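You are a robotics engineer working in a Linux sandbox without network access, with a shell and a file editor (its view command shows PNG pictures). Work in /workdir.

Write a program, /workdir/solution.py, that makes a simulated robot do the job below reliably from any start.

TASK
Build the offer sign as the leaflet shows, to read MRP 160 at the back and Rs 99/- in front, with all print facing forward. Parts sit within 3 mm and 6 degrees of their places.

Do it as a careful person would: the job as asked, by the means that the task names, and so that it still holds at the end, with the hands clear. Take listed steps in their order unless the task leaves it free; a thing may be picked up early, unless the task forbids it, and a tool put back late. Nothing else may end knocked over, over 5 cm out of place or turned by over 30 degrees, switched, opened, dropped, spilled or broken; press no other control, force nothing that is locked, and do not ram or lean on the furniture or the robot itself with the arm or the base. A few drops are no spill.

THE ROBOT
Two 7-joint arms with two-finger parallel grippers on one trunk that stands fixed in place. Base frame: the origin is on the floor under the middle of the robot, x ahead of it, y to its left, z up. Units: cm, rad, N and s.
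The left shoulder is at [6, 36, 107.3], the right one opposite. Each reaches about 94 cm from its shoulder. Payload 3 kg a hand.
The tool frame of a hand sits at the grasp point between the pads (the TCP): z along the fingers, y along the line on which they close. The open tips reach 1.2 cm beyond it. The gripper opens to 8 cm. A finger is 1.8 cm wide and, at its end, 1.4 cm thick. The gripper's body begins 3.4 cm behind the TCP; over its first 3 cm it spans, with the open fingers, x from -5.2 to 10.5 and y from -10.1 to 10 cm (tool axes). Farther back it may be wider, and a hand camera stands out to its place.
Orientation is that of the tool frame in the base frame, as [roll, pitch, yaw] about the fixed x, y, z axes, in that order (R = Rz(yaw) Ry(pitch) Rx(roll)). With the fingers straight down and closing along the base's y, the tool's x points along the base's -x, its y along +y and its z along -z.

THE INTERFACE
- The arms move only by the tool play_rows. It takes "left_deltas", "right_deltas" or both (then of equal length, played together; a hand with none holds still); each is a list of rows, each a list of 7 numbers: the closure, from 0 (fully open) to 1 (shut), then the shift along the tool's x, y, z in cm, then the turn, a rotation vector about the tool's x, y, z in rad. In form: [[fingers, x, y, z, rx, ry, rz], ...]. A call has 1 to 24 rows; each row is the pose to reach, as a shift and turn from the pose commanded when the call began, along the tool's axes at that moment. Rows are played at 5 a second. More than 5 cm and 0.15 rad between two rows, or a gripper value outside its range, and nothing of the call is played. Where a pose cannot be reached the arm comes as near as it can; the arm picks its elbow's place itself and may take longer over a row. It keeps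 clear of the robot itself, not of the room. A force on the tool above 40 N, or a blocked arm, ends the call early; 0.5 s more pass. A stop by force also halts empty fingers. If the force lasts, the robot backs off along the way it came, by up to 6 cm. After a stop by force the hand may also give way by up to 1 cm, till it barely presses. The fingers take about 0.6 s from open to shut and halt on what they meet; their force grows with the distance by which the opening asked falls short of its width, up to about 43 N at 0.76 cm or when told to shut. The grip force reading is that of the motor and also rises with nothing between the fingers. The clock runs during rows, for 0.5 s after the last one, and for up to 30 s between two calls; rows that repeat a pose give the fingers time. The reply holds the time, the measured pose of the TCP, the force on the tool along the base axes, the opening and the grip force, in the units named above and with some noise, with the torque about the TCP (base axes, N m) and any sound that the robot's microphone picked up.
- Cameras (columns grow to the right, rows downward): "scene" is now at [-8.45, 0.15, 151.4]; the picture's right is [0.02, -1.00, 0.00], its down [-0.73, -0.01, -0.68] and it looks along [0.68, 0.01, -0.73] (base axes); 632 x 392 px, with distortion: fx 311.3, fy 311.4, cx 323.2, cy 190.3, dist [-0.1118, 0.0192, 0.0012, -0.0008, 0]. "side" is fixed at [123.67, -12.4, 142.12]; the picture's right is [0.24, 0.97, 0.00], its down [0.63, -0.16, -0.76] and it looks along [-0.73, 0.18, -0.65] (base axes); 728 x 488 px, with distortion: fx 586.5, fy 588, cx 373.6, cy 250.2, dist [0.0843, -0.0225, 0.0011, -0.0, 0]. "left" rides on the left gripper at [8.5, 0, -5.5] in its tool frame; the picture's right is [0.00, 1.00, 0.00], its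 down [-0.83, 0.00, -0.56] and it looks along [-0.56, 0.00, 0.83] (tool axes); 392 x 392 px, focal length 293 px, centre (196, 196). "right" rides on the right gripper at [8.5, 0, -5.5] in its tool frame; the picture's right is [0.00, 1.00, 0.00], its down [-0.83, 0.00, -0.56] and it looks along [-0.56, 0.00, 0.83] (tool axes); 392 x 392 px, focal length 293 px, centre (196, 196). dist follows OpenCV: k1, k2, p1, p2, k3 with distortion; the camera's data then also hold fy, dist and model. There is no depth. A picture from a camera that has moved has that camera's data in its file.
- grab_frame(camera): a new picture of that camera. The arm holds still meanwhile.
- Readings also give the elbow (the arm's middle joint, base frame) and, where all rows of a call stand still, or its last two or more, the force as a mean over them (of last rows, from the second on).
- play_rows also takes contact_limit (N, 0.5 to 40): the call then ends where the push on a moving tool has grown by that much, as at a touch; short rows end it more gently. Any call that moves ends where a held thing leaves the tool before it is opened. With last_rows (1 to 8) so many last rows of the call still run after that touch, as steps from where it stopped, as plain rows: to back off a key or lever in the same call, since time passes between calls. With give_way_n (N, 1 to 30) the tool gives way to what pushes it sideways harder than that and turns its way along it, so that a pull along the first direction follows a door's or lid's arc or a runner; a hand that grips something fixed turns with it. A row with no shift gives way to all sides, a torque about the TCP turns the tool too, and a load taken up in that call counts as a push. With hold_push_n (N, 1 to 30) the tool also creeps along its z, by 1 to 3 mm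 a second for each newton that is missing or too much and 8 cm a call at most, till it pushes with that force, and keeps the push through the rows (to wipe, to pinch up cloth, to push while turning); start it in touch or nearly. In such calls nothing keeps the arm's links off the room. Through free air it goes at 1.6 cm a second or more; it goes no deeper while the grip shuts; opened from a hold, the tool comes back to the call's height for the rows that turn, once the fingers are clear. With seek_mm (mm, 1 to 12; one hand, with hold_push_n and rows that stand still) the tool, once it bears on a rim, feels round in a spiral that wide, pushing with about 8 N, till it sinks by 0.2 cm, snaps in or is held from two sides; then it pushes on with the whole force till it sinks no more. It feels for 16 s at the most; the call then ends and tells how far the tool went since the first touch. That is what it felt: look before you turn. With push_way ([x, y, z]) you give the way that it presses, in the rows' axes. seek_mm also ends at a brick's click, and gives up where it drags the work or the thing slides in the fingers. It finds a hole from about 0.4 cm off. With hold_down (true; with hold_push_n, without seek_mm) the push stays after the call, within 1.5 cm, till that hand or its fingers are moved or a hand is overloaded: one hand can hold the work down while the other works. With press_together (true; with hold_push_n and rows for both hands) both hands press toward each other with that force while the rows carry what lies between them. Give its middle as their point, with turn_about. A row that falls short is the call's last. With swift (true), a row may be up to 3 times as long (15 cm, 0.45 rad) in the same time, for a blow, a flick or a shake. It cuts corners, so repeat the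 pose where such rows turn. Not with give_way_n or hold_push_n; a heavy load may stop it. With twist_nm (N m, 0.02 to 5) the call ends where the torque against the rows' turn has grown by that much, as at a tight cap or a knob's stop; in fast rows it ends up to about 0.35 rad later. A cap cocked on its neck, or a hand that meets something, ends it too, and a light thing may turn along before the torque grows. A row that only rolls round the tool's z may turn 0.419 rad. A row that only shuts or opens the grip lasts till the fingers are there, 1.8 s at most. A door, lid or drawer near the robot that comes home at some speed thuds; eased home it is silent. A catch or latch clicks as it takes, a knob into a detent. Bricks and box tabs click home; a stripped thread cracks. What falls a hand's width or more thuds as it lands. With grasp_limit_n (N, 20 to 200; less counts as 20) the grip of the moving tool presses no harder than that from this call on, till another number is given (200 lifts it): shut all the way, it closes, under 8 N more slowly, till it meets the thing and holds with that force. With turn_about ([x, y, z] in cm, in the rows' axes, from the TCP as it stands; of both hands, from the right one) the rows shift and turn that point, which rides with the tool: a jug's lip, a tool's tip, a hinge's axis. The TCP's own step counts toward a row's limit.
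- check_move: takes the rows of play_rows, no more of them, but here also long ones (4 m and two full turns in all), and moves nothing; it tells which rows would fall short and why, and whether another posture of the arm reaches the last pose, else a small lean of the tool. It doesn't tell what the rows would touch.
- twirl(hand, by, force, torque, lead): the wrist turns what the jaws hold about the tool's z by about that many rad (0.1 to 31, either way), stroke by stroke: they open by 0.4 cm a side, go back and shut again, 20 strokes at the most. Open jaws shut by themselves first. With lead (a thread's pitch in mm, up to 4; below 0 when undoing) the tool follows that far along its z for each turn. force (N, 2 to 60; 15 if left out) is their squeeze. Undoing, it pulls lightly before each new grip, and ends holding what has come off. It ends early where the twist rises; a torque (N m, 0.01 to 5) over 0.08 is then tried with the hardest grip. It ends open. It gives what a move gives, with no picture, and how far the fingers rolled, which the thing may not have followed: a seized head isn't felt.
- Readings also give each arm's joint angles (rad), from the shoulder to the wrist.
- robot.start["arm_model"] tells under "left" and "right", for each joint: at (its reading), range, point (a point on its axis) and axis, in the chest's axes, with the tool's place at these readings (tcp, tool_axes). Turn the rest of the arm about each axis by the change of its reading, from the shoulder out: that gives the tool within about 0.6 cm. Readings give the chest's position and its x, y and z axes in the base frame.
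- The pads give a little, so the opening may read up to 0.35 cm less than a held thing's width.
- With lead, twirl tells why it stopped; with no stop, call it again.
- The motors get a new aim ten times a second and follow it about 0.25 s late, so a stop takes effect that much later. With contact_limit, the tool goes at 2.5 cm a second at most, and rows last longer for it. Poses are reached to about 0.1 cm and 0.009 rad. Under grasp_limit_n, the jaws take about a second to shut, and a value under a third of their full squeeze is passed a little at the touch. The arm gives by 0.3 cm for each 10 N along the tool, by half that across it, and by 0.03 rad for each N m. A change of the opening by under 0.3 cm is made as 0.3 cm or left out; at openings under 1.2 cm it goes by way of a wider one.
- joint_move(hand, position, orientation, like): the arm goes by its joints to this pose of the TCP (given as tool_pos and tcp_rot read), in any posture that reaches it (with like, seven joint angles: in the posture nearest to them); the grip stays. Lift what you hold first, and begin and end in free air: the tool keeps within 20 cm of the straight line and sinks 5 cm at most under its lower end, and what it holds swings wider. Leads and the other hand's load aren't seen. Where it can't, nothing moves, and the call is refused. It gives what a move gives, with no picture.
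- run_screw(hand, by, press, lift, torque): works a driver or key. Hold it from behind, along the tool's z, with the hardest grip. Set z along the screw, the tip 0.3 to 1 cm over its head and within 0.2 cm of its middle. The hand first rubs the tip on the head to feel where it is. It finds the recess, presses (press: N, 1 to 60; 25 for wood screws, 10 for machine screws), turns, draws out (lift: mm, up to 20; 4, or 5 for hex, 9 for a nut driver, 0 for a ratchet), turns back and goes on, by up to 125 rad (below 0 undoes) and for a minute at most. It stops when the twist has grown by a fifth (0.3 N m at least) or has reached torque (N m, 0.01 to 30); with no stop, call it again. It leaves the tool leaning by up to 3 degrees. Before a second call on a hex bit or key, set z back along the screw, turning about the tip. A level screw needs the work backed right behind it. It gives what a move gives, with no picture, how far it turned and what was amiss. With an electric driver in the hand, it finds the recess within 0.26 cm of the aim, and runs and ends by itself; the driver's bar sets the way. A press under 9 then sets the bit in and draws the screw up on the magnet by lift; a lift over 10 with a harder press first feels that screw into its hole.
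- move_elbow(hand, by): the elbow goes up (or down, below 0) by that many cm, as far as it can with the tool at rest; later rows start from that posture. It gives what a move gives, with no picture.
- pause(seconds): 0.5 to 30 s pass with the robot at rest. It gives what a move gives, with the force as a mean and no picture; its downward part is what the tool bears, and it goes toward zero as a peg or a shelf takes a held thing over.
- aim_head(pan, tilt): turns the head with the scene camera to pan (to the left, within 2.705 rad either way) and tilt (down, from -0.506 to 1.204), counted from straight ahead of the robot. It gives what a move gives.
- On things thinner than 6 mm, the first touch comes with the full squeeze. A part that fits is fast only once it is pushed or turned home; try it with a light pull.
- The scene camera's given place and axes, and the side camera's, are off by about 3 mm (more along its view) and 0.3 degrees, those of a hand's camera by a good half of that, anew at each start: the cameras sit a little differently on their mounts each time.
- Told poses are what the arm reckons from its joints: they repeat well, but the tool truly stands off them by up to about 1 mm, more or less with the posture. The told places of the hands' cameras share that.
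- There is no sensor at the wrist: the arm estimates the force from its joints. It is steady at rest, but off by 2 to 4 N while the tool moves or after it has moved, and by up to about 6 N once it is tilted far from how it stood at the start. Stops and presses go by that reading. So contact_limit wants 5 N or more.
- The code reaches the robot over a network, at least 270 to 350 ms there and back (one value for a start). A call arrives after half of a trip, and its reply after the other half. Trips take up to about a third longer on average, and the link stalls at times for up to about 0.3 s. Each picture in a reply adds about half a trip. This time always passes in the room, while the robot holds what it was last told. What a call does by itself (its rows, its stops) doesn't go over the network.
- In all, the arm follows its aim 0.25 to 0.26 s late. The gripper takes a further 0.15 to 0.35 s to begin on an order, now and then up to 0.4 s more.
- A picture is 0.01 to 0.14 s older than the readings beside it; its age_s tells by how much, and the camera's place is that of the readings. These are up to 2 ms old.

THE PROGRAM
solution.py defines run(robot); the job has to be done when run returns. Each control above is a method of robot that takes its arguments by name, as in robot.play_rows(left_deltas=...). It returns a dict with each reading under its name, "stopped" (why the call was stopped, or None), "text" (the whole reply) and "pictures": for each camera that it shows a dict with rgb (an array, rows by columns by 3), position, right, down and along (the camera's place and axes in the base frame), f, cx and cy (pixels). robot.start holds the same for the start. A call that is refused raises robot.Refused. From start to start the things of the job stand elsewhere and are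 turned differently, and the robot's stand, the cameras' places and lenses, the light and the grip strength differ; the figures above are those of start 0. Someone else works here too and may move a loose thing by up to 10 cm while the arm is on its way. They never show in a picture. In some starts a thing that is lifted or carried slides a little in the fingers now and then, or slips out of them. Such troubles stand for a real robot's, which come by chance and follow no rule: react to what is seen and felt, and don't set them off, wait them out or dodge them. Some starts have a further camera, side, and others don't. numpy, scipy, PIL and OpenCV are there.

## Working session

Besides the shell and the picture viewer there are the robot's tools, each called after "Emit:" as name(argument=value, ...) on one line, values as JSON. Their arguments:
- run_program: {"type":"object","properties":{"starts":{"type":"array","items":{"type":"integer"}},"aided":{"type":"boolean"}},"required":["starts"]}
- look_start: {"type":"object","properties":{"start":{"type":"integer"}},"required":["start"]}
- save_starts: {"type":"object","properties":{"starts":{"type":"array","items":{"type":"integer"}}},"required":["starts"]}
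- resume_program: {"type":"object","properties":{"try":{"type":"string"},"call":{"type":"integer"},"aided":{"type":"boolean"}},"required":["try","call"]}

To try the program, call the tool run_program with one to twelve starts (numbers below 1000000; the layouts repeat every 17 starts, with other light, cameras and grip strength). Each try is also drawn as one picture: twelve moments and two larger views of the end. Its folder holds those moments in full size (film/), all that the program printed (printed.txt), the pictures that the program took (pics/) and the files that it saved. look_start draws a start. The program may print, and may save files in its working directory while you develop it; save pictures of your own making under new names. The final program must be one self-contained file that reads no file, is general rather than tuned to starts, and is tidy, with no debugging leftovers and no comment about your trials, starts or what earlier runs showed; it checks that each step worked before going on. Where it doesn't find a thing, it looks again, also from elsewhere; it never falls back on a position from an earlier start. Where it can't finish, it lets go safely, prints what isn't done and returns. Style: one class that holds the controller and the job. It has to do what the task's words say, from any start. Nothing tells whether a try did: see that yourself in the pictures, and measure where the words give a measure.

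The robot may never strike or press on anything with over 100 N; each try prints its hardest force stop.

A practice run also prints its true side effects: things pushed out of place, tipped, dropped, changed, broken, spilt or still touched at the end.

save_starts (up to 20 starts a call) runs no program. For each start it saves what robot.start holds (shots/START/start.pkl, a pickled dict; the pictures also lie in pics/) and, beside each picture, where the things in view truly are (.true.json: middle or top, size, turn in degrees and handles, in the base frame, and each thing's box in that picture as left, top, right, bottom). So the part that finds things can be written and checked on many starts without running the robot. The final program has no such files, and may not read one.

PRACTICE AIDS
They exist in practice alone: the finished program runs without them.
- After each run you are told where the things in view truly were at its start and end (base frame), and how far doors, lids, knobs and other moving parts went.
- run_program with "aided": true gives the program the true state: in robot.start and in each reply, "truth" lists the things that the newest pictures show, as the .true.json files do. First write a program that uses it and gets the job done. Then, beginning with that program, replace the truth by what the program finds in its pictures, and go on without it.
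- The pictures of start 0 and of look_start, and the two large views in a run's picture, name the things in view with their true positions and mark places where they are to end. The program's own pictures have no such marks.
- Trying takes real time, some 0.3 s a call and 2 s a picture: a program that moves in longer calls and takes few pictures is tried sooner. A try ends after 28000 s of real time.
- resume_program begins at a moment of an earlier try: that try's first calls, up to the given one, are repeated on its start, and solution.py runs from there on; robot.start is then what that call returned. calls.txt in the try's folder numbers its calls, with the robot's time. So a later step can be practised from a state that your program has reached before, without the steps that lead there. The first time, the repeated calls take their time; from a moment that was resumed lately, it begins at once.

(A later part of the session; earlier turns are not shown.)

```bash
cd /workdir && cat src/a_geom.py src/b_shapes.py src/d_arm.py
```

```text
import itertools
from collections import Counter
from types import SimpleNamespace

import cv2
import numpy as np
from scipy import ndimage
from scipy.spatial.transform import Rotation

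HANDS = ("left", "right")
UP = np.array([0.0, 0.0, 1.0])
CORNERS = np.array(list(itertools.product((-1, 1), repeat=3)))


def altered(item, **changes):
    return SimpleNamespace(**{**vars(item), **changes})


def frame(position=(0.0, 0.0, 0.0), turn=(0.0, 0.0, 0.0)):
    """Homogeneous pose from a position and a rotation vector."""
    pose = np.eye(4)
    pose[:3, :3] = cv2.Rodrigues(np.asarray(turn, float))[0]
    pose[:3, 3] = position
    return pose


def upright(x, y, z, yaw):
    return frame((x, y, z), (0.0, 0.0, yaw))


def inverse(pose):
    result = np.eye(4)
    result[:3, :3] = pose[:3, :3].T
    result[:3, 3] = -pose[:3, :3].T @ pose[:3, 3]
    return result


def carry(pose, points):
    return np.asarray(points, float) @ pose[:3, :3].T + pose[:3, 3]


def shifted(pose, shift):
    result = pose.copy()
    result[:3, 3] += shift
    return result


def turn_of(matrix):
    return Rotation.from_matrix(matrix[..., :3, :3]).as_rotvec()


def yaw_of(pose):
    return float(np.arctan2(pose[1, 0], pose[0, 0]))


def length(vector):
    return np.linalg.norm(vector, axis=-1)


def unit(vector):
    return vector / np.maximum(length(vector), 1e-9)[..., None]


def apart(first, second):
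    """Distance and angle between two poses."""
    return float(length(first[:3, 3] - second[:3, 3])), float(length(turn_of(inverse(first) @ second)))


def is_near(first, second, distance, angle):
    return length(first[:3, 3] - second[:3, 3]) < distance and apart(first, second)[1] < angle


def blend(first, second, share):
    step = inverse(first) @ second
    return first @ frame(step[:3, 3] * share, turn_of(step) * share)


def span(low, high):
    """Box between two corners, as (pose, half sizes)."""
    low, high = np.asarray(low, float), np.asarray(high, float)
    return frame((low + high) / 2), np.abs(high - low) / 2


def box_gaps(poses_a, halves_a, poses_b, halves_b):
    """Lower bound of the distance between pairs of boxes, by separating axes; below 0 they overlap."""
    turn = np.einsum("nki,nkj->nij", poses_a[:, :3, :3], poses_b[:, :3, :3])
    offset = np.einsum("nki,nk->ni", poses_a[:, :3, :3], poses_b[:, :3, 3] - poses_a[:, :3, 3])
    size = np.abs(turn)
    along_a = np.abs(offset) - halves_a - np.einsum("nij,nj->ni", size, halves_b)
    along_b = np.abs(np.einsum("ni,nij->nj", offset, turn)) - halves_b - np.einsum("nij,ni->nj", size, halves_a)
    one, two = [1, 2, 0], [2, 0, 1]
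    crossed = (np.abs(offset[:, two, None] * turn[:, one] - offset[:, one, None] * turn[:, two])
               - halves_a[:, one, None] * size[:, two] - halves_a[:, two, None] * size[:, one]
               - halves_b[:, None, one] * size[:, :, two] - halves_b[:, None, two] * size[:, :, one])
    sine = np.sqrt(np.maximum(1 - turn ** 2, 0))
    crossed = np.where(sine > 0.05, crossed / np.maximum(sine, 0.05), -np.inf)
    return np.maximum(np.maximum(along_a.max(1), along_b.max(1)), crossed.max((1, 2)))


def edge_points(points, first, second, radius, crease=1.0):
    """Rows of [axis of the rounding, the normals of both faces, radius, weight where both faces show]."""
    points = np.atleast_2d(points)
    first, second = np.broadcast_to(first, points.shape), np.broadcast_to(second, points.shape)
    core = points - radius * (first + second) / (1 + (first * second).sum(1, keepdims=True))
    return np.column_stack([core, first, second, np.full(len(points), radius), np.full(len(points), crease)])


def spaced(low, high, spacing):
    return np.linspace(low + 0.3, high - 0.3, max(2, round((high - low) / spacing)))


def box_edges(low, high, radius, spacing):
    rows, axes = [], np.eye(3)
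    for along, side_a, side_b in itertools.product(range(3), (-1, 1), (-1, 1)):
        a, b = (along + 1) % 3, (along + 2) % 3
        corner = axes[a] * (high if side_a > 0 else low)[a] + axes[b] * (high if side_b > 0 else low)[b]
        points = corner + np.outer(spaced(low[along], high[along], spacing), axes[along])
        rows.append(edge_points(points, side_a * axes[a], side_b * axes[b], radius, 0.5))
    return np.vstack(rows)


def socket_edges(centre, half):
    rows, axes = [], np.eye(3)
    for across, side in itertools.product((0, 1), (-1, 1)):
        run = spaced(-half[1 - across], half[1 - across], 0.5)
        points = centre + side * half[across] * axes[across] + np.outer(run, axes[1 - across])
        rows.append(edge_points(points, UP, -side * axes[across], 0.1))
    return np.vstack(rows)


def spokes(count, phase=0.0):
    angles = (np.arange(count) + phase) * 2 * np.pi / count
    return np.column_stack([np.cos(angles), np.sin(angles), np.zeros(count)])


def hole_edges(centre, radius):
    return edge_points(centre + radius * spokes(12), UP, -spokes(12), 0.1)


def base_edges():
    back = box_edges((-10, RISER, -2.9), (10, 5.9, 2.9), 0.0, 0.8)
    front = box_edges((-10, -5.9, -2.9), (10, RISER, -0.9), 0.0, 0.8)
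    steps = np.vstack([back, front])
    steps = steps[(np.abs(steps[:, 1] - RISER) > 0.01) | (steps[:, 2] > -0.91)]
    sockets = [socket_edges(np.array([x, y, top]), (1.475, 0.975)) for y, top in ROWS for x in COLUMNS]
    return np.vstack([steps, *sockets, *(hole_edges(np.array([x, HOLE_Y, 2.9]), 0.68) for x in HOLES_X)])


def post_edges():
    """A rod whose ends taper to flat tips."""
    rows = [edge_points(0.6 / np.cos(np.pi / 8) * spokes(8, 0.5) + z * UP, spokes(8), spokes(8, 1), 0.6, 0.0)
            for z in spaced(-4.3, 4.3, 0.7)]
    for end in (-UP, UP):
        taper = unit(0.45 * spokes(24) + 0.24 * end)
        rows += [edge_points(0.36 * spokes(24) + 4.75 * end, end, taper, 0.03, 0.7),
                 edge_points(0.6 * spokes(24) + 4.3 * end, taper, spokes(24), 0.03, 0.0)]
    return np.vstack(rows)


def board_edges():
    edges = box_edges((-21.1, -15, -0.05), (21.1, 15, 0.05), 0.0, 1.0)
    return np.column_stack([carry(BOARD, edges[:, :3]), edges[:, 3:6] @ BOARD[:3, :3].T,
                            edges[:, 6:9] @ BOARD[:3, :3].T, edges[:, 9:]])


def shape(half, edges, boxes=None):
    half = np.array(half)
    return SimpleNamespace(half=half, boxes=boxes or [span(-half, half)], edges=edges)


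# The base, about its middle: y and top of the back and the front row, x of the sockets, the post holes.
ROWS = ((0.45, 2.9), (-4.15, -0.9))
COLUMNS = (-6.6, -2.2, 2.2, 6.6)
RISER, HOLE_Y, HOLES_X = -1.15, 4.25, (-7.0, 7.0)
# The leaflet's slanted board, about the middle of the leaflet and its foot.
BOARD = frame((0, -2.55, 0.1), (1.07, 0, 0))

SHAPES = {
    "block": shape((1.4, 0.9, 2.3), box_edges((-1.4, -0.9, -2.3), (1.4, 0.9, 2.3), 0.12, 0.4)),
    "post": shape((0.6, 0.6, 4.75), post_edges()),
    "header": shape((10, 1.2, 3.1), box_edges((-10, -1.2, -3.1), (10, 1.2, 3.1), 0.05, 0.5)),
    "holder": shape((2, 4.2, 1.5), np.vstack([box_edges((-2, -4.2, -1.5), (2, 4.2, 1.5), 0.0, 0.5),
                                              *(hole_edges(np.array([0, y, 1.5]), 0.75) for y in (-2.4, 2.4))])),
    "base": shape((10, 5.9, 2.9), base_edges(),
                  [span((-10, RISER, -2.9), (10, 5.9, 2.9)), span((-10, -5.9, -2.9), (10, RISER, -0.9))]),
    "leaflet": shape((21, 9.65, 13.25), board_edges(),
                     [(BOARD, np.array([21, 15.0, 0.5])), span((-21, -9.65, -13.25), (21, 9.65, -12.75))]),
}

# Print as strokes (x1, z1, x2, z2, width) on the front face, about the part's middle.
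BARS = {"a": (-0.65, 1.78, 0.65, 1.78), "b": (0.65, 1.78, 0.65, 0.52), "c": (0.65, 0.52, 0.65, -0.74),
        "d": (-0.65, -0.74, 0.65, -0.74), "e": (-0.65, -0.74, -0.65, 0.52), "f": (-0.65, 0.52, -0.65, 1.78),
        "g": (-0.65, 0.52, 0.65, 0.52)}
PRINTS = {digit: [(*BARS[bar], 0.3) for bar in bars]
          for digit, bars in (("0", "abcdef"), ("5", "afgcd"), ("6", "afgcde"), ("8", "abcdefg"), ("9", "abcdfg"))}
PRINTS.update({
    "1": [(0, 1.78, 0, -0.74, 0.3)],
    "/-": [(-0.85, -0.7, -0.07, 1.72, 0.3), (0.28, 0.35, 0.95, 0.35, 0.3)],
    "MRP": [(-0.5, 0.55, 0.5, 0.55, 1.2)],
    "Rs": [(-0.45, 0.0, -0.45, 1.0, 0.75), (0.5, -0.1, 0.5, 0.5, 0.6)],
    "BLEACH": [(-7.5, 0.9, -1.5, 0.9, 2.8), (1.5, 1.0, 8.5, 1.0, 0.8), (-10, -2.5, 10, -2.5, 2.0)],
})
LABELS = {("block", "red"): ("MRP",), ("block", "green"): ("Rs",), ("block", "white"): ("0", "1", "6", "8"),
          ("block", "yellow"): ("5", "9", "/-"), ("header", "green"): ("BLEACH",)}
HALF_TURNS = [frame(turn=np.pi * axis) for axis in (np.zeros(3), *np.eye(3))]


def thing(kind, pose, colour=None):
    return SimpleNamespace(kind=kind, pose=pose, colour=colour, shape=SHAPES[kind],
                           label="post" if kind == "post" else None, left=(),
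                           evidence=np.zeros((len(HALF_TURNS), len(LABELS.get((kind, colour), ())))))


def boxes_of(things):
    return [(item.pose @ pose, half) for item in things for pose, half in item.shape.boxes]


def finger_boxes(opening):
    """Both fingers in the tool frame: the pad, the slanted neck and the root."""
    boxes = []
    for side in (-1, 1):
        inner = opening / 2
        neck = frame((0, side * (inner + 1.62), -1.4), (side * 0.55, 0, 0))
        boxes += [span((-0.9, side * inner, -0.5), (0.9, side * (inner + 1.4), 1.2)),
                  (neck, np.array([1.0, 0.35, 1.05])),
                  span((-1.05, side * (inner + 1.3), -3.4), (1.05, side * (inner + 2.55), -2.1))]
    return boxes


CAMERA_PLACE, CAMERA_DIP = np.array([8.5, 0.0, -5.5]), np.radians(55.8)
CAMERA_MOUNT = frame(CAMERA_PLACE, (0, CAMERA_DIP - np.pi / 2, 0)) @ frame(turn=np.pi / 2 * UP)
CAMERA_AXIS = CAMERA_MOUNT[:3, 2]
HAND_BOXES = [span((-2.7, -10.1, -11.5), (2.7, 10.1, -3.4)), span((-5.2, -1.7, -8.3), (-2.7, 1.7, -4.3)),
              span((7.3, -2.1, -8.5), (10.7, 2.1, -4.8)), span((2.7, -2.1, -10.0), (8.0, 2.1, -6.3)),
              span((-5.5, -9.0, -17.0), (5.5, 9.0, -11.5)), span((-5.0, -5.0, -28.0), (5.0, 5.0, -17.0))]
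LINK_RADIUS = 6.5
STANDING = [np.eye(4)]
LYING = [frame(turn=np.pi / 2 * np.array(axis)) for axis in ((0, 1, 0), (0, -1, 0), (1, 0, 0), (-1, 0, 0))]
RESTS = STANDING + LYING + [HALF_TURNS[1]]
PITCHES = {pitch: frame(turn=(0, np.radians(pitch), 0)) for pitch in range(-40, 61, 10)}
# How open pads may stand off a part: by a roll and a yaw in degrees, and by a share of their travel.
SQUARE = [(0, 0, 0)]
SKEWED = [*itertools.product((-20, -10, 0, 10, 20), (-20, 0, 20), [0]),
          *itertools.product([0], (-60, -45, -30, -15, 15, 30, 45, 60), [0]),
          *itertools.product([0], (-45, -30, -15, 0, 15, 30, 45), (-1, -0.5, 0.5, 1))]


def pointing(position, yaw, pitch=0.0):
    """Tool pose with the fingers down, the camera towards yaw, and pitched about the line of closing."""
    return upright(*position, yaw) @ frame(turn=(np.pi, 0, 0)) @ frame(turn=(0, pitch, 0))


def viewing(eye, azimuth, dip):
    """Tool pose that puts the hand's camera at the eye, looking along the azimuth and down by the dip."""
    pose = pointing((0, 0, 0), azimuth + np.pi, dip - CAMERA_DIP)
    return shifted(pose, eye - pose[:3, :3] @ CAMERA_PLACE)


def forward(model, joints):
    """Tool poses, and each joint's point and axis, for rows of joint angles."""
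    turn, shift = np.tile(np.eye(3), (len(joints), 1, 1)), np.tile(model.chest, (len(joints), 1))
    points, axes = [], []
    for point, axis, angles in zip(model.points, model.axes, (joints - model.at).T[:, :, None, None]):
        points.append(turn @ point + shift)
        axes.append(turn @ axis)
        cross = np.cross(np.eye(3), axis)
        turn = turn @ (np.eye(3) + np.sin(angles) * cross + (1 - np.cos(angles)) * (cross @ cross))
        shift = points[-1] - turn @ point
    poses = np.tile(np.eye(4), (len(joints), 1, 1))
    poses[:, :3, :3], poses[:, :3, 3] = turn @ model.tool[:3, :3], turn @ model.tool[:3, 3] + shift
    return poses, np.stack(points, 1), np.stack(axes, 1)


def postures(model, poses, margin=0.18):
    """Joint angles with the elbow up for these tool poses, and their strain: infinite where out of reach."""
    way = poses[:, :3, 3] - model.chest - model.points[0]
    joints = np.tile([0.0, 0.3, 0.0, 2.0, 0.0, 0.9, 0.0], (len(poses), 1))
    joints[:, 0] = model.axes[0, 2] * np.arctan2(way[:, 1], way[:, 0])
    now, _, axes = forward(model, joints)
    joints[:, 6] = np.arctan2((np.cross(now[:, :3, 0], poses[:, :3, 0]) * axes[:, 6]).sum(1),
                              (now[:, :3, 0] * poses[:, :3, 0]).sum(1))
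    free = [0, 1, 3, 4, 5, 6]
    for _ in range(16):
        now, points, axes = forward(model, joints)
        error = np.hstack([(poses - now)[:, :3, 3] / 30, turn_of(poses[:, :3, :3] @ now[:, :3, :3].transpose(0, 2, 1))])
        slopes = np.concatenate([np.cross(axes, now[:, None, :3, 3] - points) / 30, axes], 2)[:, free]
        step = np.linalg.solve(slopes @ slopes.transpose(0, 2, 1) + 1e-3 * np.eye(6), slopes @ error[..., None])[..., 0]
        joints[:, free] += step / np.maximum(1, np.abs(step).max(1, keepdims=True) / 0.4)
        joints[:, 3] = np.maximum(joints[:, 3], 0.52 + margin / 3)
    low, high = model.limits.T
    middle = (low[6] + high[6]) / 2
    joints[:, 6] = (joints[:, 6] - middle + np.pi) % (2 * np.pi) + middle - np.pi
    spare = np.minimum(np.minimum(joints - low, high - joints).min(1), joints[:, 5])
    strain = 4 * np.maximum(0.5 - spare, 0) + 2 * np.maximum(0.9 - joints[:, 3], 0)
    return joints, np.where((length(error) < 0.003) & (spare > margin), strain, np.inf)


def link_points(model, joints):
    """Middles of the spheres that cover the arm from the elbow to the wrist."""
    points = forward(model, joints)[1]
    return points[:, 3, None] + np.linspace(0, 1, 7)[:, None] * (points[:, 4] - points[:, 3])[:, None]


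def point_gaps(points, boxes):
    """Distance from each point to each box, along a new last axis."""
    poses, halves = (np.array(column) for column in zip(*boxes))
    local = np.einsum("...kj,kji->...ki", points[..., None, :] - poses[:, :3, 3], poses[:, :3, :3])
    return length(np.maximum(np.abs(local) - halves, 0))


def swept_gaps(poses, moving, fixed, enough=2.5):
    """For each pose, the least gap between the boxes that it carries and the fixed boxes."""
    carried = poses[:, None] @ np.array([pose for pose, _ in moving])
    halves, (places, sizes) = np.array([half for _, half in moving]), (np.array(column) for column in zip(*fixed))
    row, box, other = np.nonzero(point_gaps(carried[..., :3, 3], fixed) < length(halves)[:, None] + enough)
    gaps = np.full(len(poses), float(enough))
    if len(row):
        np.minimum.at(gaps, row, box_gaps(carried[row, box], halves[box], places[other], sizes[other]))
    return gaps


def lean_and_yaw(pose):
    """An attitude as the lean of the fingers from straight down, and the yaw before that lean."""
    axis = np.cross(-UP, pose[:3, 2])
    lean = unit(axis) * np.arctan2(length(axis), -pose[2, 2])
    return lean, yaw_of(frame(turn=-lean) @ pose)


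def sweep(first, last, yaw_change, step):
    """Poses on the straight line after the first pose, with this change of yaw on the way."""
    (lean, yaw), end_lean = lean_and_yaw(first), lean_and_yaw(last)[0]
    way = last[:3, 3] - first[:3, 3]
    count = int(np.ceil(max(length(way) / step, (abs(yaw_change) + length(end_lean - lean)) / 0.13, 1e-3)))
    return [frame(first[:3, 3] + share * way, lean + share * (end_lean - lean))
            @ pointing((0, 0, 0), yaw + share * yaw_change) for share in np.arange(1, count + 1) / count]


def straight(first, last, step):
    distance, angle = apart(first, last)
    count = int(np.ceil(max(distance / step, angle / 0.13, 1e-3)))
    return [blend(first, last, share) for share in np.arange(1, count + 1) / count]


def grasps_of(part, skews):
    """Ways to hold a part where it rests: the tool's pose in the part's frame and the room between the pads,
    both before they close (approach, room) and once they have squared the part (grasp, width)."""
    half, axes = part.shape.half, part.pose[:3, :3].T
    if part.kind == "post":
        level = spokes(24) if abs(axes[2, 2]) > 0.8 else unit(np.cross(UP, axes[2])) * np.array([[1], [-1]])
        lines = [(unit(line - (line @ axes[2]) * axes[2]), 1.2, axes[2]) for line in level]
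    else:
        lines = [(side * axes[index], 2 * half[index], axes[index - 1]) for index in range(3) for side in (1, -1)
                 if abs(axes[index, 2]) < 0.6 and half[index] < 3.5]
    grasps = []
    for line, width, axis in lines:
        down = min((side * way for way in (axis, np.cross(line, axis)) for side in (1, -1)), key=lambda way: way[2])
        level = np.eye(4)
        level[:3, :3] = axes @ np.column_stack([np.cross(line, down), line, down])
        long, _, tall = np.maximum((np.abs(level[:3, :3]) * half[:, None]).max(0), half.min())
        shifts = (((2.6, 0.0), (0.0, 0.6), (long - 1.5, 3.0), (1.5 - long, 3.0)) if long > 8 else
                  ((0.0, 0.0), (long - 1.0, 0.6), (1.0 - long, 0.6)) if long > 2 else ((0.0, 0.0),))
        depths = (1.5, 0.9, 0.3) if tall > 3 else (0.9, 0.45, 0.0) if tall > 0.8 else (-0.2, -0.45)
        for skew, (shift, price), depth in itertools.product(skews, shifts, depths):
            roll, yaw = np.radians(skew[:2])
            room = width / np.cos(yaw) + 2.0 * abs(np.tan(yaw)) + 2.4 * abs(roll)
            if room > 6.8 or abs(yaw) > 0.6 and long < 3 * width or skew[2] and tall > 1.5:
                continue
            aside, square = skew[2] * (7.0 - room) / 2, level @ frame((shift, 0, depth - tall))
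            skewed = square @ frame(turn=yaw * UP) @ frame((0, aside, 0), (roll, 0, 0))
            cost = depths[0] - depth + price + 0.4 * width + 10 * abs(roll) + 5 * abs(yaw) + 0.5 * abs(aside)
            grasps += [SimpleNamespace(approach=skewed @ pose, room=round(room + 2 * abs(aside), 2), grasp=square @ pose,
                                       width=width, cost=cost + (pitch / 20) ** 2 + abs(pitch) / 30)
                       for pitch, pose in PITCHES.items()]
    return grasps


def slides_of(part):
    """Ways to slide a lying part with the shut finger tips: their poses, the direction, and whether they bear on it."""
    axes, half, centre = part.pose[:3, :3], part.shape.half, part.pose[:3, 3]
    long = axes[:, np.argmax(half * (np.abs(axes[2]) < 0.5))]
    yaw, top, pitches = np.arctan2(long[1], long[0]), np.abs(axes[2]) @ half, np.radians(range(-40, 41, 10))
    if part.kind != "post":
        poses = [pointing(centre + top * UP, yaw + turn, pitch) @ frame((0.9 * np.sign(pitch), 0, -1.2))
                 for turn in np.radians(range(0, 360, 15)) for pitch in pitches[1:-1]]
        return [(np.array(poses), way, True) for way in spokes(16, 8 * yaw / np.pi)
                if (np.abs(way @ axes) / half).max() * top < 1.8]
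    ways, turns = spokes(4, 2 * yaw / np.pi), (-np.pi / 2, np.pi / 2)
    poses = [pointing(centre, yaw + turn, pitch) @ frame((aside, along, -1.8)) for turn in turns
             for pitch in pitches[1:-1] for aside in (0, -0.5, 0.5) for along in (0, -2.5, 2.5, -4, 4)]
    slides = [(np.array(poses), way, True) for way in ways[::2]]
    for way, turn in zip(ways[3::-2], turns):
        poses = [pointing(centre - 0.8 * way - 0.15 * UP + along * long, yaw + side * turn, -side * pitch)
                 @ frame((-0.9 * side, 0, -1.2)) for side in (1, -1) for pitch in pitches[4:] for along in (0, -1.2, 1.2)]
        slides.append((np.array(poses), way, False))
    return slides


def way_back(part, tool):
    """The steepest direction in which open fingers can leave a part."""
    line = tool[:3, 1] if part.kind == "post" else part.pose[:3, np.argmax(np.abs(tool[:3, 1] @ part.pose[:3, :3]))]
    return unit(UP - line[2] * line)


def between_pads(part, pose):
    """A part's pose in the tool frame once the pads have squared it, and its width between them."""
    line = pose[1, :3]
    if part.kind == "post":
        normal, width = unit(line * (1, 1, 0)), 1.2
    else:
        index = np.argmax(np.abs(line))
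        normal, width = np.eye(3)[index] * np.sign(line[index]), 2 * part.shape.half[index]
    axis = np.cross(pose[:3, :3] @ normal, (0, 1, 0))
    square = frame(turn=unit(axis) * np.arcsin(length(axis))) @ pose
    square[1, 3] = 0
    return square, width


def rest_of(pose):
    """The attitude of resting on the face that is lowest in this pose."""
    index = np.argmax(np.abs(pose[2, :3]))
    return min(RESTS, key=lambda rest: -rest[2, index] * pose[2, index])
```

```bash
cd /workdir && sed -n 1,300p src/c_vision.py
```

```text
def colour_masks(rgb):
    """Pixels by colour, judged against the wood of the table in the same picture."""
    logs = np.log(cv2.GaussianBlur(rgb, (0, 0), 0.7) + 4)
    red, blue, level = logs[..., 0] - logs[..., 1], logs[..., 2] - logs[..., 1], logs[..., 1]
    wood = (red > 0.03) & (red < 0.45) & (blue < -0.18) & (blue > -0.8) & (level > 3)
    for _ in range(2):
        if wood.sum() < 200:
            break
        red, blue, level = (plane - np.median(plane[wood]) for plane in (red, blue, level))
        wood = (np.abs(red) < 0.06) & (np.abs(blue) < 0.1)
    tint = red + 0.58 * blue
    grey = (np.abs(tint) < 0.14) & (blue > 0.16)
    bright = level - 2 * (blue - 0.35) > -0.1
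    yellow = (blue < -0.45) & (tint < -0.3) & (red > -0.25) & (level > -1.2)
    masks = {"wood": (np.abs(tint) < 0.14) & (blue < 0.14), "grey": grey, "white": grey & bright,
             "slate": grey & ~bright, "yellow": yellow, "red": (red > 0.5) & (tint > 0.35),
             "green": (tint < -0.22) & (red < -0.15) & ~yellow}
    return {name: mask.astype(np.float32) for name, mask in masks.items()}


def picture_of(data, camera):
    """A picture free of distortion, with the camera's pose and the colour masks."""
    lens = np.array([[data["f"], 0, data["cx"] - 0.5], [0, data.get("fy", data["f"]), data["cy"] - 0.5], [0, 0, 1]])
    rgb = np.asarray(data["rgb"], np.float32)
    if data.get("dist") is not None:
        rgb = cv2.undistort(rgb, lens, np.array(data["dist"], float))
    pose = frame(data["position"])
    pose[:3, :3] = Rotation.from_matrix(np.column_stack([data["right"], data["down"], data["along"]])).as_matrix()
    return SimpleNamespace(camera=camera, pose=pose, lens=lens, rgb=rgb, masks=colour_masks(rgb),
                           fingers=[], free=np.ones(rgb.shape[:2], np.float32))


def without(picture, boxes, grown):
    """The picture with the pixels that show these boxes left out of account."""
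    free = picture.free.copy()
    for box, half in boxes:
        corners = project(picture, carry(box, CORNERS * (half + grown)))
        cv2.fillConvexPoly(free, cv2.convexHull(corners.round().astype(np.int32)), 0)
    return altered(picture, free=free)


def project(picture, points):
    local = carry(inverse(picture.pose), points) @ picture.lens.T
    return local[..., :2] / np.maximum(local[..., 2:], 0.5)


def sample(image, pixels):
    pixels = np.asarray(pixels, np.float32)
    return cv2.remap(image, pixels[..., 0], pixels[..., 1], cv2.INTER_LINEAR, borderMode=cv2.BORDER_REPLICATE)


def in_frame(picture, pixels, border=3):
    return ((pixels > border) & (pixels < np.array(picture.rgb.shape[1::-1]) - 1 - border)).all(-1)


def hidden(eye, points, boxes, grown=0.0):
    """Which points lie behind one of the boxes, seen from the eye."""
    result = np.zeros(points.shape[:-1], bool)
    for pose, half in boxes:
        start = carry(inverse(pose), eye)
        rays = (points - eye) @ pose[:3, :3] + 1e-9
        first, second = (-half - grown - start) / rays, (half + grown - start) / rays
        enter, leave = np.minimum(first, second).max(-1), np.maximum(first, second).min(-1)
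        result |= (enter < leave) & (enter < 1) & (leave > 0)
    return result


# The map of the work area: its corner, its cell and its number of cells along x and y.
MAP_CORNER, MAP_CELL, MAP_SIZE = np.array([16.0, -36.0]), 0.25, (352, 352)


def map_warp(picture, height):
    """Homography from the map's cells at this height to the pixels of a picture."""
    cells = np.array([[MAP_CELL, 0, MAP_CORNER[0]], [0, MAP_CELL, MAP_CORNER[1]], [0, 0, height], [0, 0, 1]])
    return picture.lens @ inverse(picture.pose)[:3] @ cells


def votes(pictures, colour, height):
    """For each map cell at this height: the share of pictures that show the colour there, and how many see it."""
    shown, seen = np.zeros(MAP_SIZE[::-1], np.float32), np.zeros(MAP_SIZE[::-1], np.float32)
    columns, rows = np.arange(MAP_SIZE[0]), np.arange(MAP_SIZE[1])[:, None]
    for picture in pictures:
        warp = map_warp(picture, height)
        ahead = warp[2, 0] * columns + warp[2, 1] * rows + warp[2, 2] > 1
        for total, image in ((shown, picture.masks[colour] * picture.free), (seen, picture.free)):
            total += ahead * cv2.warpPerspective(image, warp, MAP_SIZE, flags=cv2.INTER_LINEAR | cv2.WARP_INVERSE_MAP)
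    return shown / np.maximum(seen, 0.5), seen


def table_height(pictures):
    """The height at which the pictures agree best on where the wood is."""
    heights, disagreement = np.arange(60.0, 90.0, 0.5), []
    for height in heights:
        share, seen = votes(pictures, "wood", height)
        weight = np.maximum(seen - 1, 0)
        disagreement.append((share * (1 - share) * weight).sum() / (share * weight).sum())
    return float(heights[np.argmin(disagreement)])


def stencil(yaw, filled, empty, reach):
    """Filter that gives the mean over the filled rectangles (x1, y1, x2, y2) less that over the empty ones."""
    steps = np.arange(-round(reach / MAP_CELL), round(reach / MAP_CELL) + 1) * MAP_CELL
    x = np.cos(yaw) * steps + np.sin(yaw) * steps[:, None]
    y = np.cos(yaw) * steps[:, None] - np.sin(yaw) * steps
    kernel = np.zeros(x.shape)
    for rectangles, sign in ((filled, 1), (empty, -1)):
        for x1, y1, x2, y2 in rectangles:
            cover = np.clip(np.minimum(np.minimum(x - x1, x2 - x), np.minimum(y - y1, y2 - y)) / MAP_CELL + 0.5, 0, 1)
            kernel += sign * cover / cover.sum() / len(rectangles)
    return kernel.astype(np.float32)


def top_stencil(half_x, half_y, gap=0.15, rim=0.6):
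    """Filled and empty rectangles for a flat top that stands free."""
    x, y = half_x + gap, half_y + gap
    return ([(gap - half_x, gap - half_y, half_x - gap, half_y - gap)],
            [(-x, y, x, y + rim), (-x, -y - rim, x, -y), (x, -y, x + rim, y), (-x - rim, -y, -x, y)])


def search(layers, yaws, least, spacing, most, allowed=True):
    """Best places (score, x, y, yaw) for layers of (map, filled, empty), at least the spacing apart."""
    best, turn = np.full(MAP_SIZE[::-1], -9.0), np.zeros(MAP_SIZE[::-1])
    for yaw in yaws:
        score = np.mean([cv2.filter2D(plane, -1, stencil(yaw, filled, empty, 1.42 * np.abs(filled + empty).max()),
                                      borderType=cv2.BORDER_CONSTANT) for plane, filled, empty in layers], 0)
        turn[score > best] = yaw
        best = np.maximum(best, score)
    found, best = [], np.where(allowed, best, -9.0)
    while len(found) < most and best.max() > least:
        row, column = np.unravel_index(best.argmax(), best.shape)
        found.append((best[row, column], *(MAP_CORNER + MAP_CELL * np.array([column, row])), turn[row, column]))
        cv2.circle(best, (int(column), int(row)), round(spacing / MAP_CELL), -9.0, -1)
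    return found


def solid(pictures, colour, height):
    """Map of the cells that nearly all pictures show in this colour."""
    share, seen = votes(pictures, colour, height)
    return (np.clip((share - 0.45) / 0.45, 0, 1) * (seen > 1.5)).astype(np.float32)


def outline(item, picture, others):
    """The visible edge points of a thing: where they are, their pixels, the normals there and their weights."""
    edges, eye = item.shape.edges, carry(inverse(item.pose), picture.pose[:3, 3])
    sight = unit(eye - edges[:, :3])
    facing = np.column_stack([(edges[:, 3:6] * sight).sum(1), (edges[:, 6:9] * sight).sum(1)]) > 0
    tangent, middle = unit(np.cross(edges[:, 3:6], edges[:, 6:9])), unit(edges[:, 3:6] + edges[:, 6:9])
    aside = unit(np.cross(tangent, sight))
    aside *= np.sign((aside * middle).sum(1, keepdims=True))
    crease = facing.all(1)
    local = edges[:, :3] + edges[:, 9:10] * np.where(crease[:, None], middle, aside)
    weights = np.where(crease, edges[:, 10], 1.0)
    points = carry(item.pose, local)
    pixels = project(picture, points)
    keep = facing.any(1) & (weights > 0) & in_frame(picture, pixels) & (np.abs((tangent * sight).sum(1)) < 0.97)
    keep[keep] = ~(hidden(eye, local[keep], item.shape.boxes, -0.25)
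                   | hidden(picture.pose[:3, 3], points[keep], picture.fingers)
                   | hidden(picture.pose[:3, 3], points[keep], others, 0.05))
    run = unit(project(picture, points[keep] + 0.01 * tangent[keep] @ item.pose[:3, :3].T) - pixels[keep])
    return points[keep], pixels[keep], run[:, ::-1] * (1, -1), weights[keep]


def in_sight(item, pictures, others):
    """How many points of a thing's outline the pictures show."""
    return sum(outline(item, picture, others)[3].sum() for picture in pictures)


def edge_terms(item, pictures, others, pivot, reach):
    """Edge strength across each outline point, and the pixels it moves by per twist of the pivot or the camera."""
    offsets, terms = np.arange(-reach, reach + 0.25, 0.5), []
    for index, picture in enumerate(pictures):
        points, pixels, normals, weights = outline(item, picture, others)
        if len(points) < 4:
            continue
        line = pixels[:, None] + np.arange(-reach - 1, reach + 1.25, 0.5)[:, None] * normals[:, None]
        run = normals[:, None, ::-1] * (1, -1)
        colours = np.mean([sample(picture.rgb, line + step * run) for step in (-1.5, -0.5, 0.5, 1.5)], 0)
        change = length(colours[:, 4:] + colours[:, 3:-1] - colours[:, 1:-3] - colours[:, :-4]) / 2
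        strength = change / (length(colours[:, 2:-2]).mean(1, keepdims=True) + 60)
        local = carry(inverse(picture.pose), points)
        scale = picture.lens[0, 0] / local[:, 2:]
        slope = scale * np.column_stack([normals, -(normals * local[:, :2]).sum(1) / local[:, 2]])
        turned = slope @ picture.pose[:3, :3].T @ pivot[:3, :3]
        terms.append((strength, np.hstack([turned, np.cross(carry(inverse(pivot), points), turned)]),
                      -np.hstack([slope, np.cross(local, slope)]), weights, scale[:, 0], np.full(len(points), index)))
    if not terms:
        return None
    names = ("strength", "by_thing", "by_camera", "weights", "scale", "picture")
    return SimpleNamespace(offsets=offsets, **{name: np.concatenate(part) for name, part in zip(names, zip(*terms))})


def nearest_edges(terms, width):
    """Offset of the likeliest edge from each outline point, and the weight of that measurement."""
    strength = terms.strength
    inner = strength[:, 1:-1]
    peaks = (inner >= strength[:, :-2]) & (inner > strength[:, 2:]) & (inner > 0.035)
    merit = peaks * np.sqrt(inner) * np.exp(-0.5 * (terms.offsets[1:-1] / width) ** 2)
    rows, best = np.arange(len(inner)), merit.argmax(1) + 1
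    before, at, after = strength[rows, best - 1], strength[rows, best], strength[rows, best + 1]
    offsets = terms.offsets[best] + 0.25 * np.clip((after - before) / np.maximum(2 * at - before - after, 1e-6), -1, 1)
    spread = 0.5 + 0.015 * terms.scale
    weights = (merit.max(1) > 0) * terms.weights * np.minimum(at / 0.15, 1) / (1 + (offsets / width) ** 2) ** 2
    return offsets, weights / spread ** 2


def twisted(pose, pivot, twist):
    return pivot @ frame(twist[:3], twist[3:]) @ inverse(pivot) @ pose


def align(item, pictures, others, spread, pivot=None):
    """Fit a thing's pose to the edges in the pictures, within the spread of a twist about the pivot.

    Returns the share of its outline that then lies on edges; 0 if too little of it shows."""
    start, spread = item.pose, np.array(spread, float)
    pivot = frame(start[:3, 3]) if pivot is None else pivot
    terms = edge_terms(item, pictures, others, pivot, 1)
    if terms is None:
        return 0.0
    reach = int(np.clip(2.5 * np.percentile(length(terms.by_thing * spread), 90), 3, 24))
    terms = edge_terms(item, pictures, others, pivot, reach)
    merit = np.sqrt(np.minimum(terms.strength, 0.4)) * terms.weights[:, None]
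    some = np.arange(0, len(merit), len(merit) // 400 + 1)
    random, twist = np.random.default_rng(0), np.zeros(6)
    for scatter in (1.2, 0.5, 0.25, 0.1):
        tries = np.vstack([twist, twist + scatter * spread * random.normal(size=(1500, 6))])
        columns = np.clip(np.rint(2 * (tries @ terms.by_thing[some].T + reach)), 0, 4 * reach).astype(int)
        twist = tries[np.argmax(merit[some, columns].mean(1) - 0.003 * ((tries / spread) ** 2).sum(1))]
    for width in (2.0, 1.5, 1.0, 1.0, 1.0):
        item.pose = twisted(start, pivot, twist)
        terms = edge_terms(item, pictures, others, pivot, 4)
        if terms is None:
            return 0.0
        offsets, weights = nearest_edges(terms, width)
        weighted = terms.by_thing.T * weights / 4
        twist = twist + np.linalg.solve(weighted @ terms.by_thing + np.diag(spread ** -2),
                                        weighted @ offsets - twist / spread ** 2)
    item.pose = twisted(start, pivot, twist)
    on_edge = (weights > 0) & (np.abs(offsets) < 0.8 + 0.03 * terms.scale)
    return float((on_edge * terms.weights).sum() / max(terms.weights.sum(), 12))


def leeway(part):
    """How far a fit may shift and turn a part: one that rests flat can only slide."""
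    reach = (np.abs(part.pose[:2, :3]) * part.shape.half).max()
    if np.abs(part.pose[2, :3]).max() < 0.9995:
        return 0.15, 0.15, 0.15, *[0.1 / part.shape.half.max()] * 3
    return 0.15, 0.15, 0.02, 0.002, 0.002, 0.1 / reach if reach > 1 else 0.001


def coloured(part, pictures, others):
    """Whether a part shows its colour where it can be seen. A post mirrors its surroundings, but for its bright tip."""
    if part.kind != "post":
        local = np.array(list(itertools.product((-0.5, 0.5), (-0.5, 0.5), np.linspace(-0.85, 0.85, 8)))) * part.shape.half
    elif abs(part.pose[2, 2]) > 0.9:
        local = 0.15 * spokes(8) + 4.75 * np.sign(part.pose[2, 2]) * UP
    else:
        return True
    points, shown = carry(part.pose, local), []
    for picture in pictures:
        pixels = project(picture, points)
        clear = in_frame(picture, pixels) & ~hidden(picture.pose[:3, 3], points, others + picture.fingers, 0.15)
        shown += list(sample(picture.masks["white" if part.kind == "post" else part.colour], pixels[None])[0][clear])
    return len(shown) > 0 and np.mean(shown) > 0.4


def calibrate(things, pictures, rise=None):
    """Fit the hand cameras' mounts, the table's height and the things that stand on it together.

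    Moves the pictures and the things, and returns the correction of each mount and the rise of the table,
    which may be given."""
    count = 13 + 3 * len(things)
    prior = np.array([0.2] * 3 + [0.003] * 3)
    prior = np.concatenate([prior, prior, [3.0 if rise is None else 0.02], np.tile([3.0, 3.0, 1.0], len(things))]) ** -2
    mounts, total, wanted = {hand: np.eye(4) for hand in HANDS}, np.zeros(count), np.eye(count)[12] * (rise or 0.0)
    sides = np.array([HANDS.index(picture.camera) for picture in pictures])
    for width in (3.0, 3.0, 2.0, 2.0, 1.5, 1.0, 1.0, 1.0):
        normal, pull = np.diag(prior), prior * (wanted - total)
        for index, item in enumerate(things):
            others = boxes_of(other for other in things if other is not item)
            terms = edge_terms(item, pictures, others, frame(item.pose[:3, 3]), 7)
            if terms is None:
                continue
            offsets, weights = nearest_edges(terms, width)
            slopes = np.zeros((len(offsets), count))
            for side in (0, 1):
                slopes[:, 6 * side:6 * side + 6] = terms.by_camera * (sides[terms.picture] == side)[:, None]
            slopes[:, [13 + 3 * index, 14 + 3 * index, 12, 15 + 3 * index]] = terms.by_thing[:, [0, 1, 2, 5]]
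            normal += slopes.T * weights / 30 @ slopes
            pull += slopes.T * weights / 30 @ offsets
        step = np.linalg.solve(normal, pull)
        total += step
        for hand, twist in zip(HANDS, step[:12].reshape(2, 6)):
            change = frame(twist[:3], twist[3:])
            mounts[hand] = mounts[hand] @ change
            for picture in pictures:
                picture.pose = picture.pose @ change if picture.camera == hand else picture.pose
        for item, (x, y, yaw) in zip(things, step[13:].reshape(-1, 3)):
            item.pose = twisted(item.pose, frame(item.pose[:3, 3]), np.array([x, y, step[12], 0, 0, yaw]))
```

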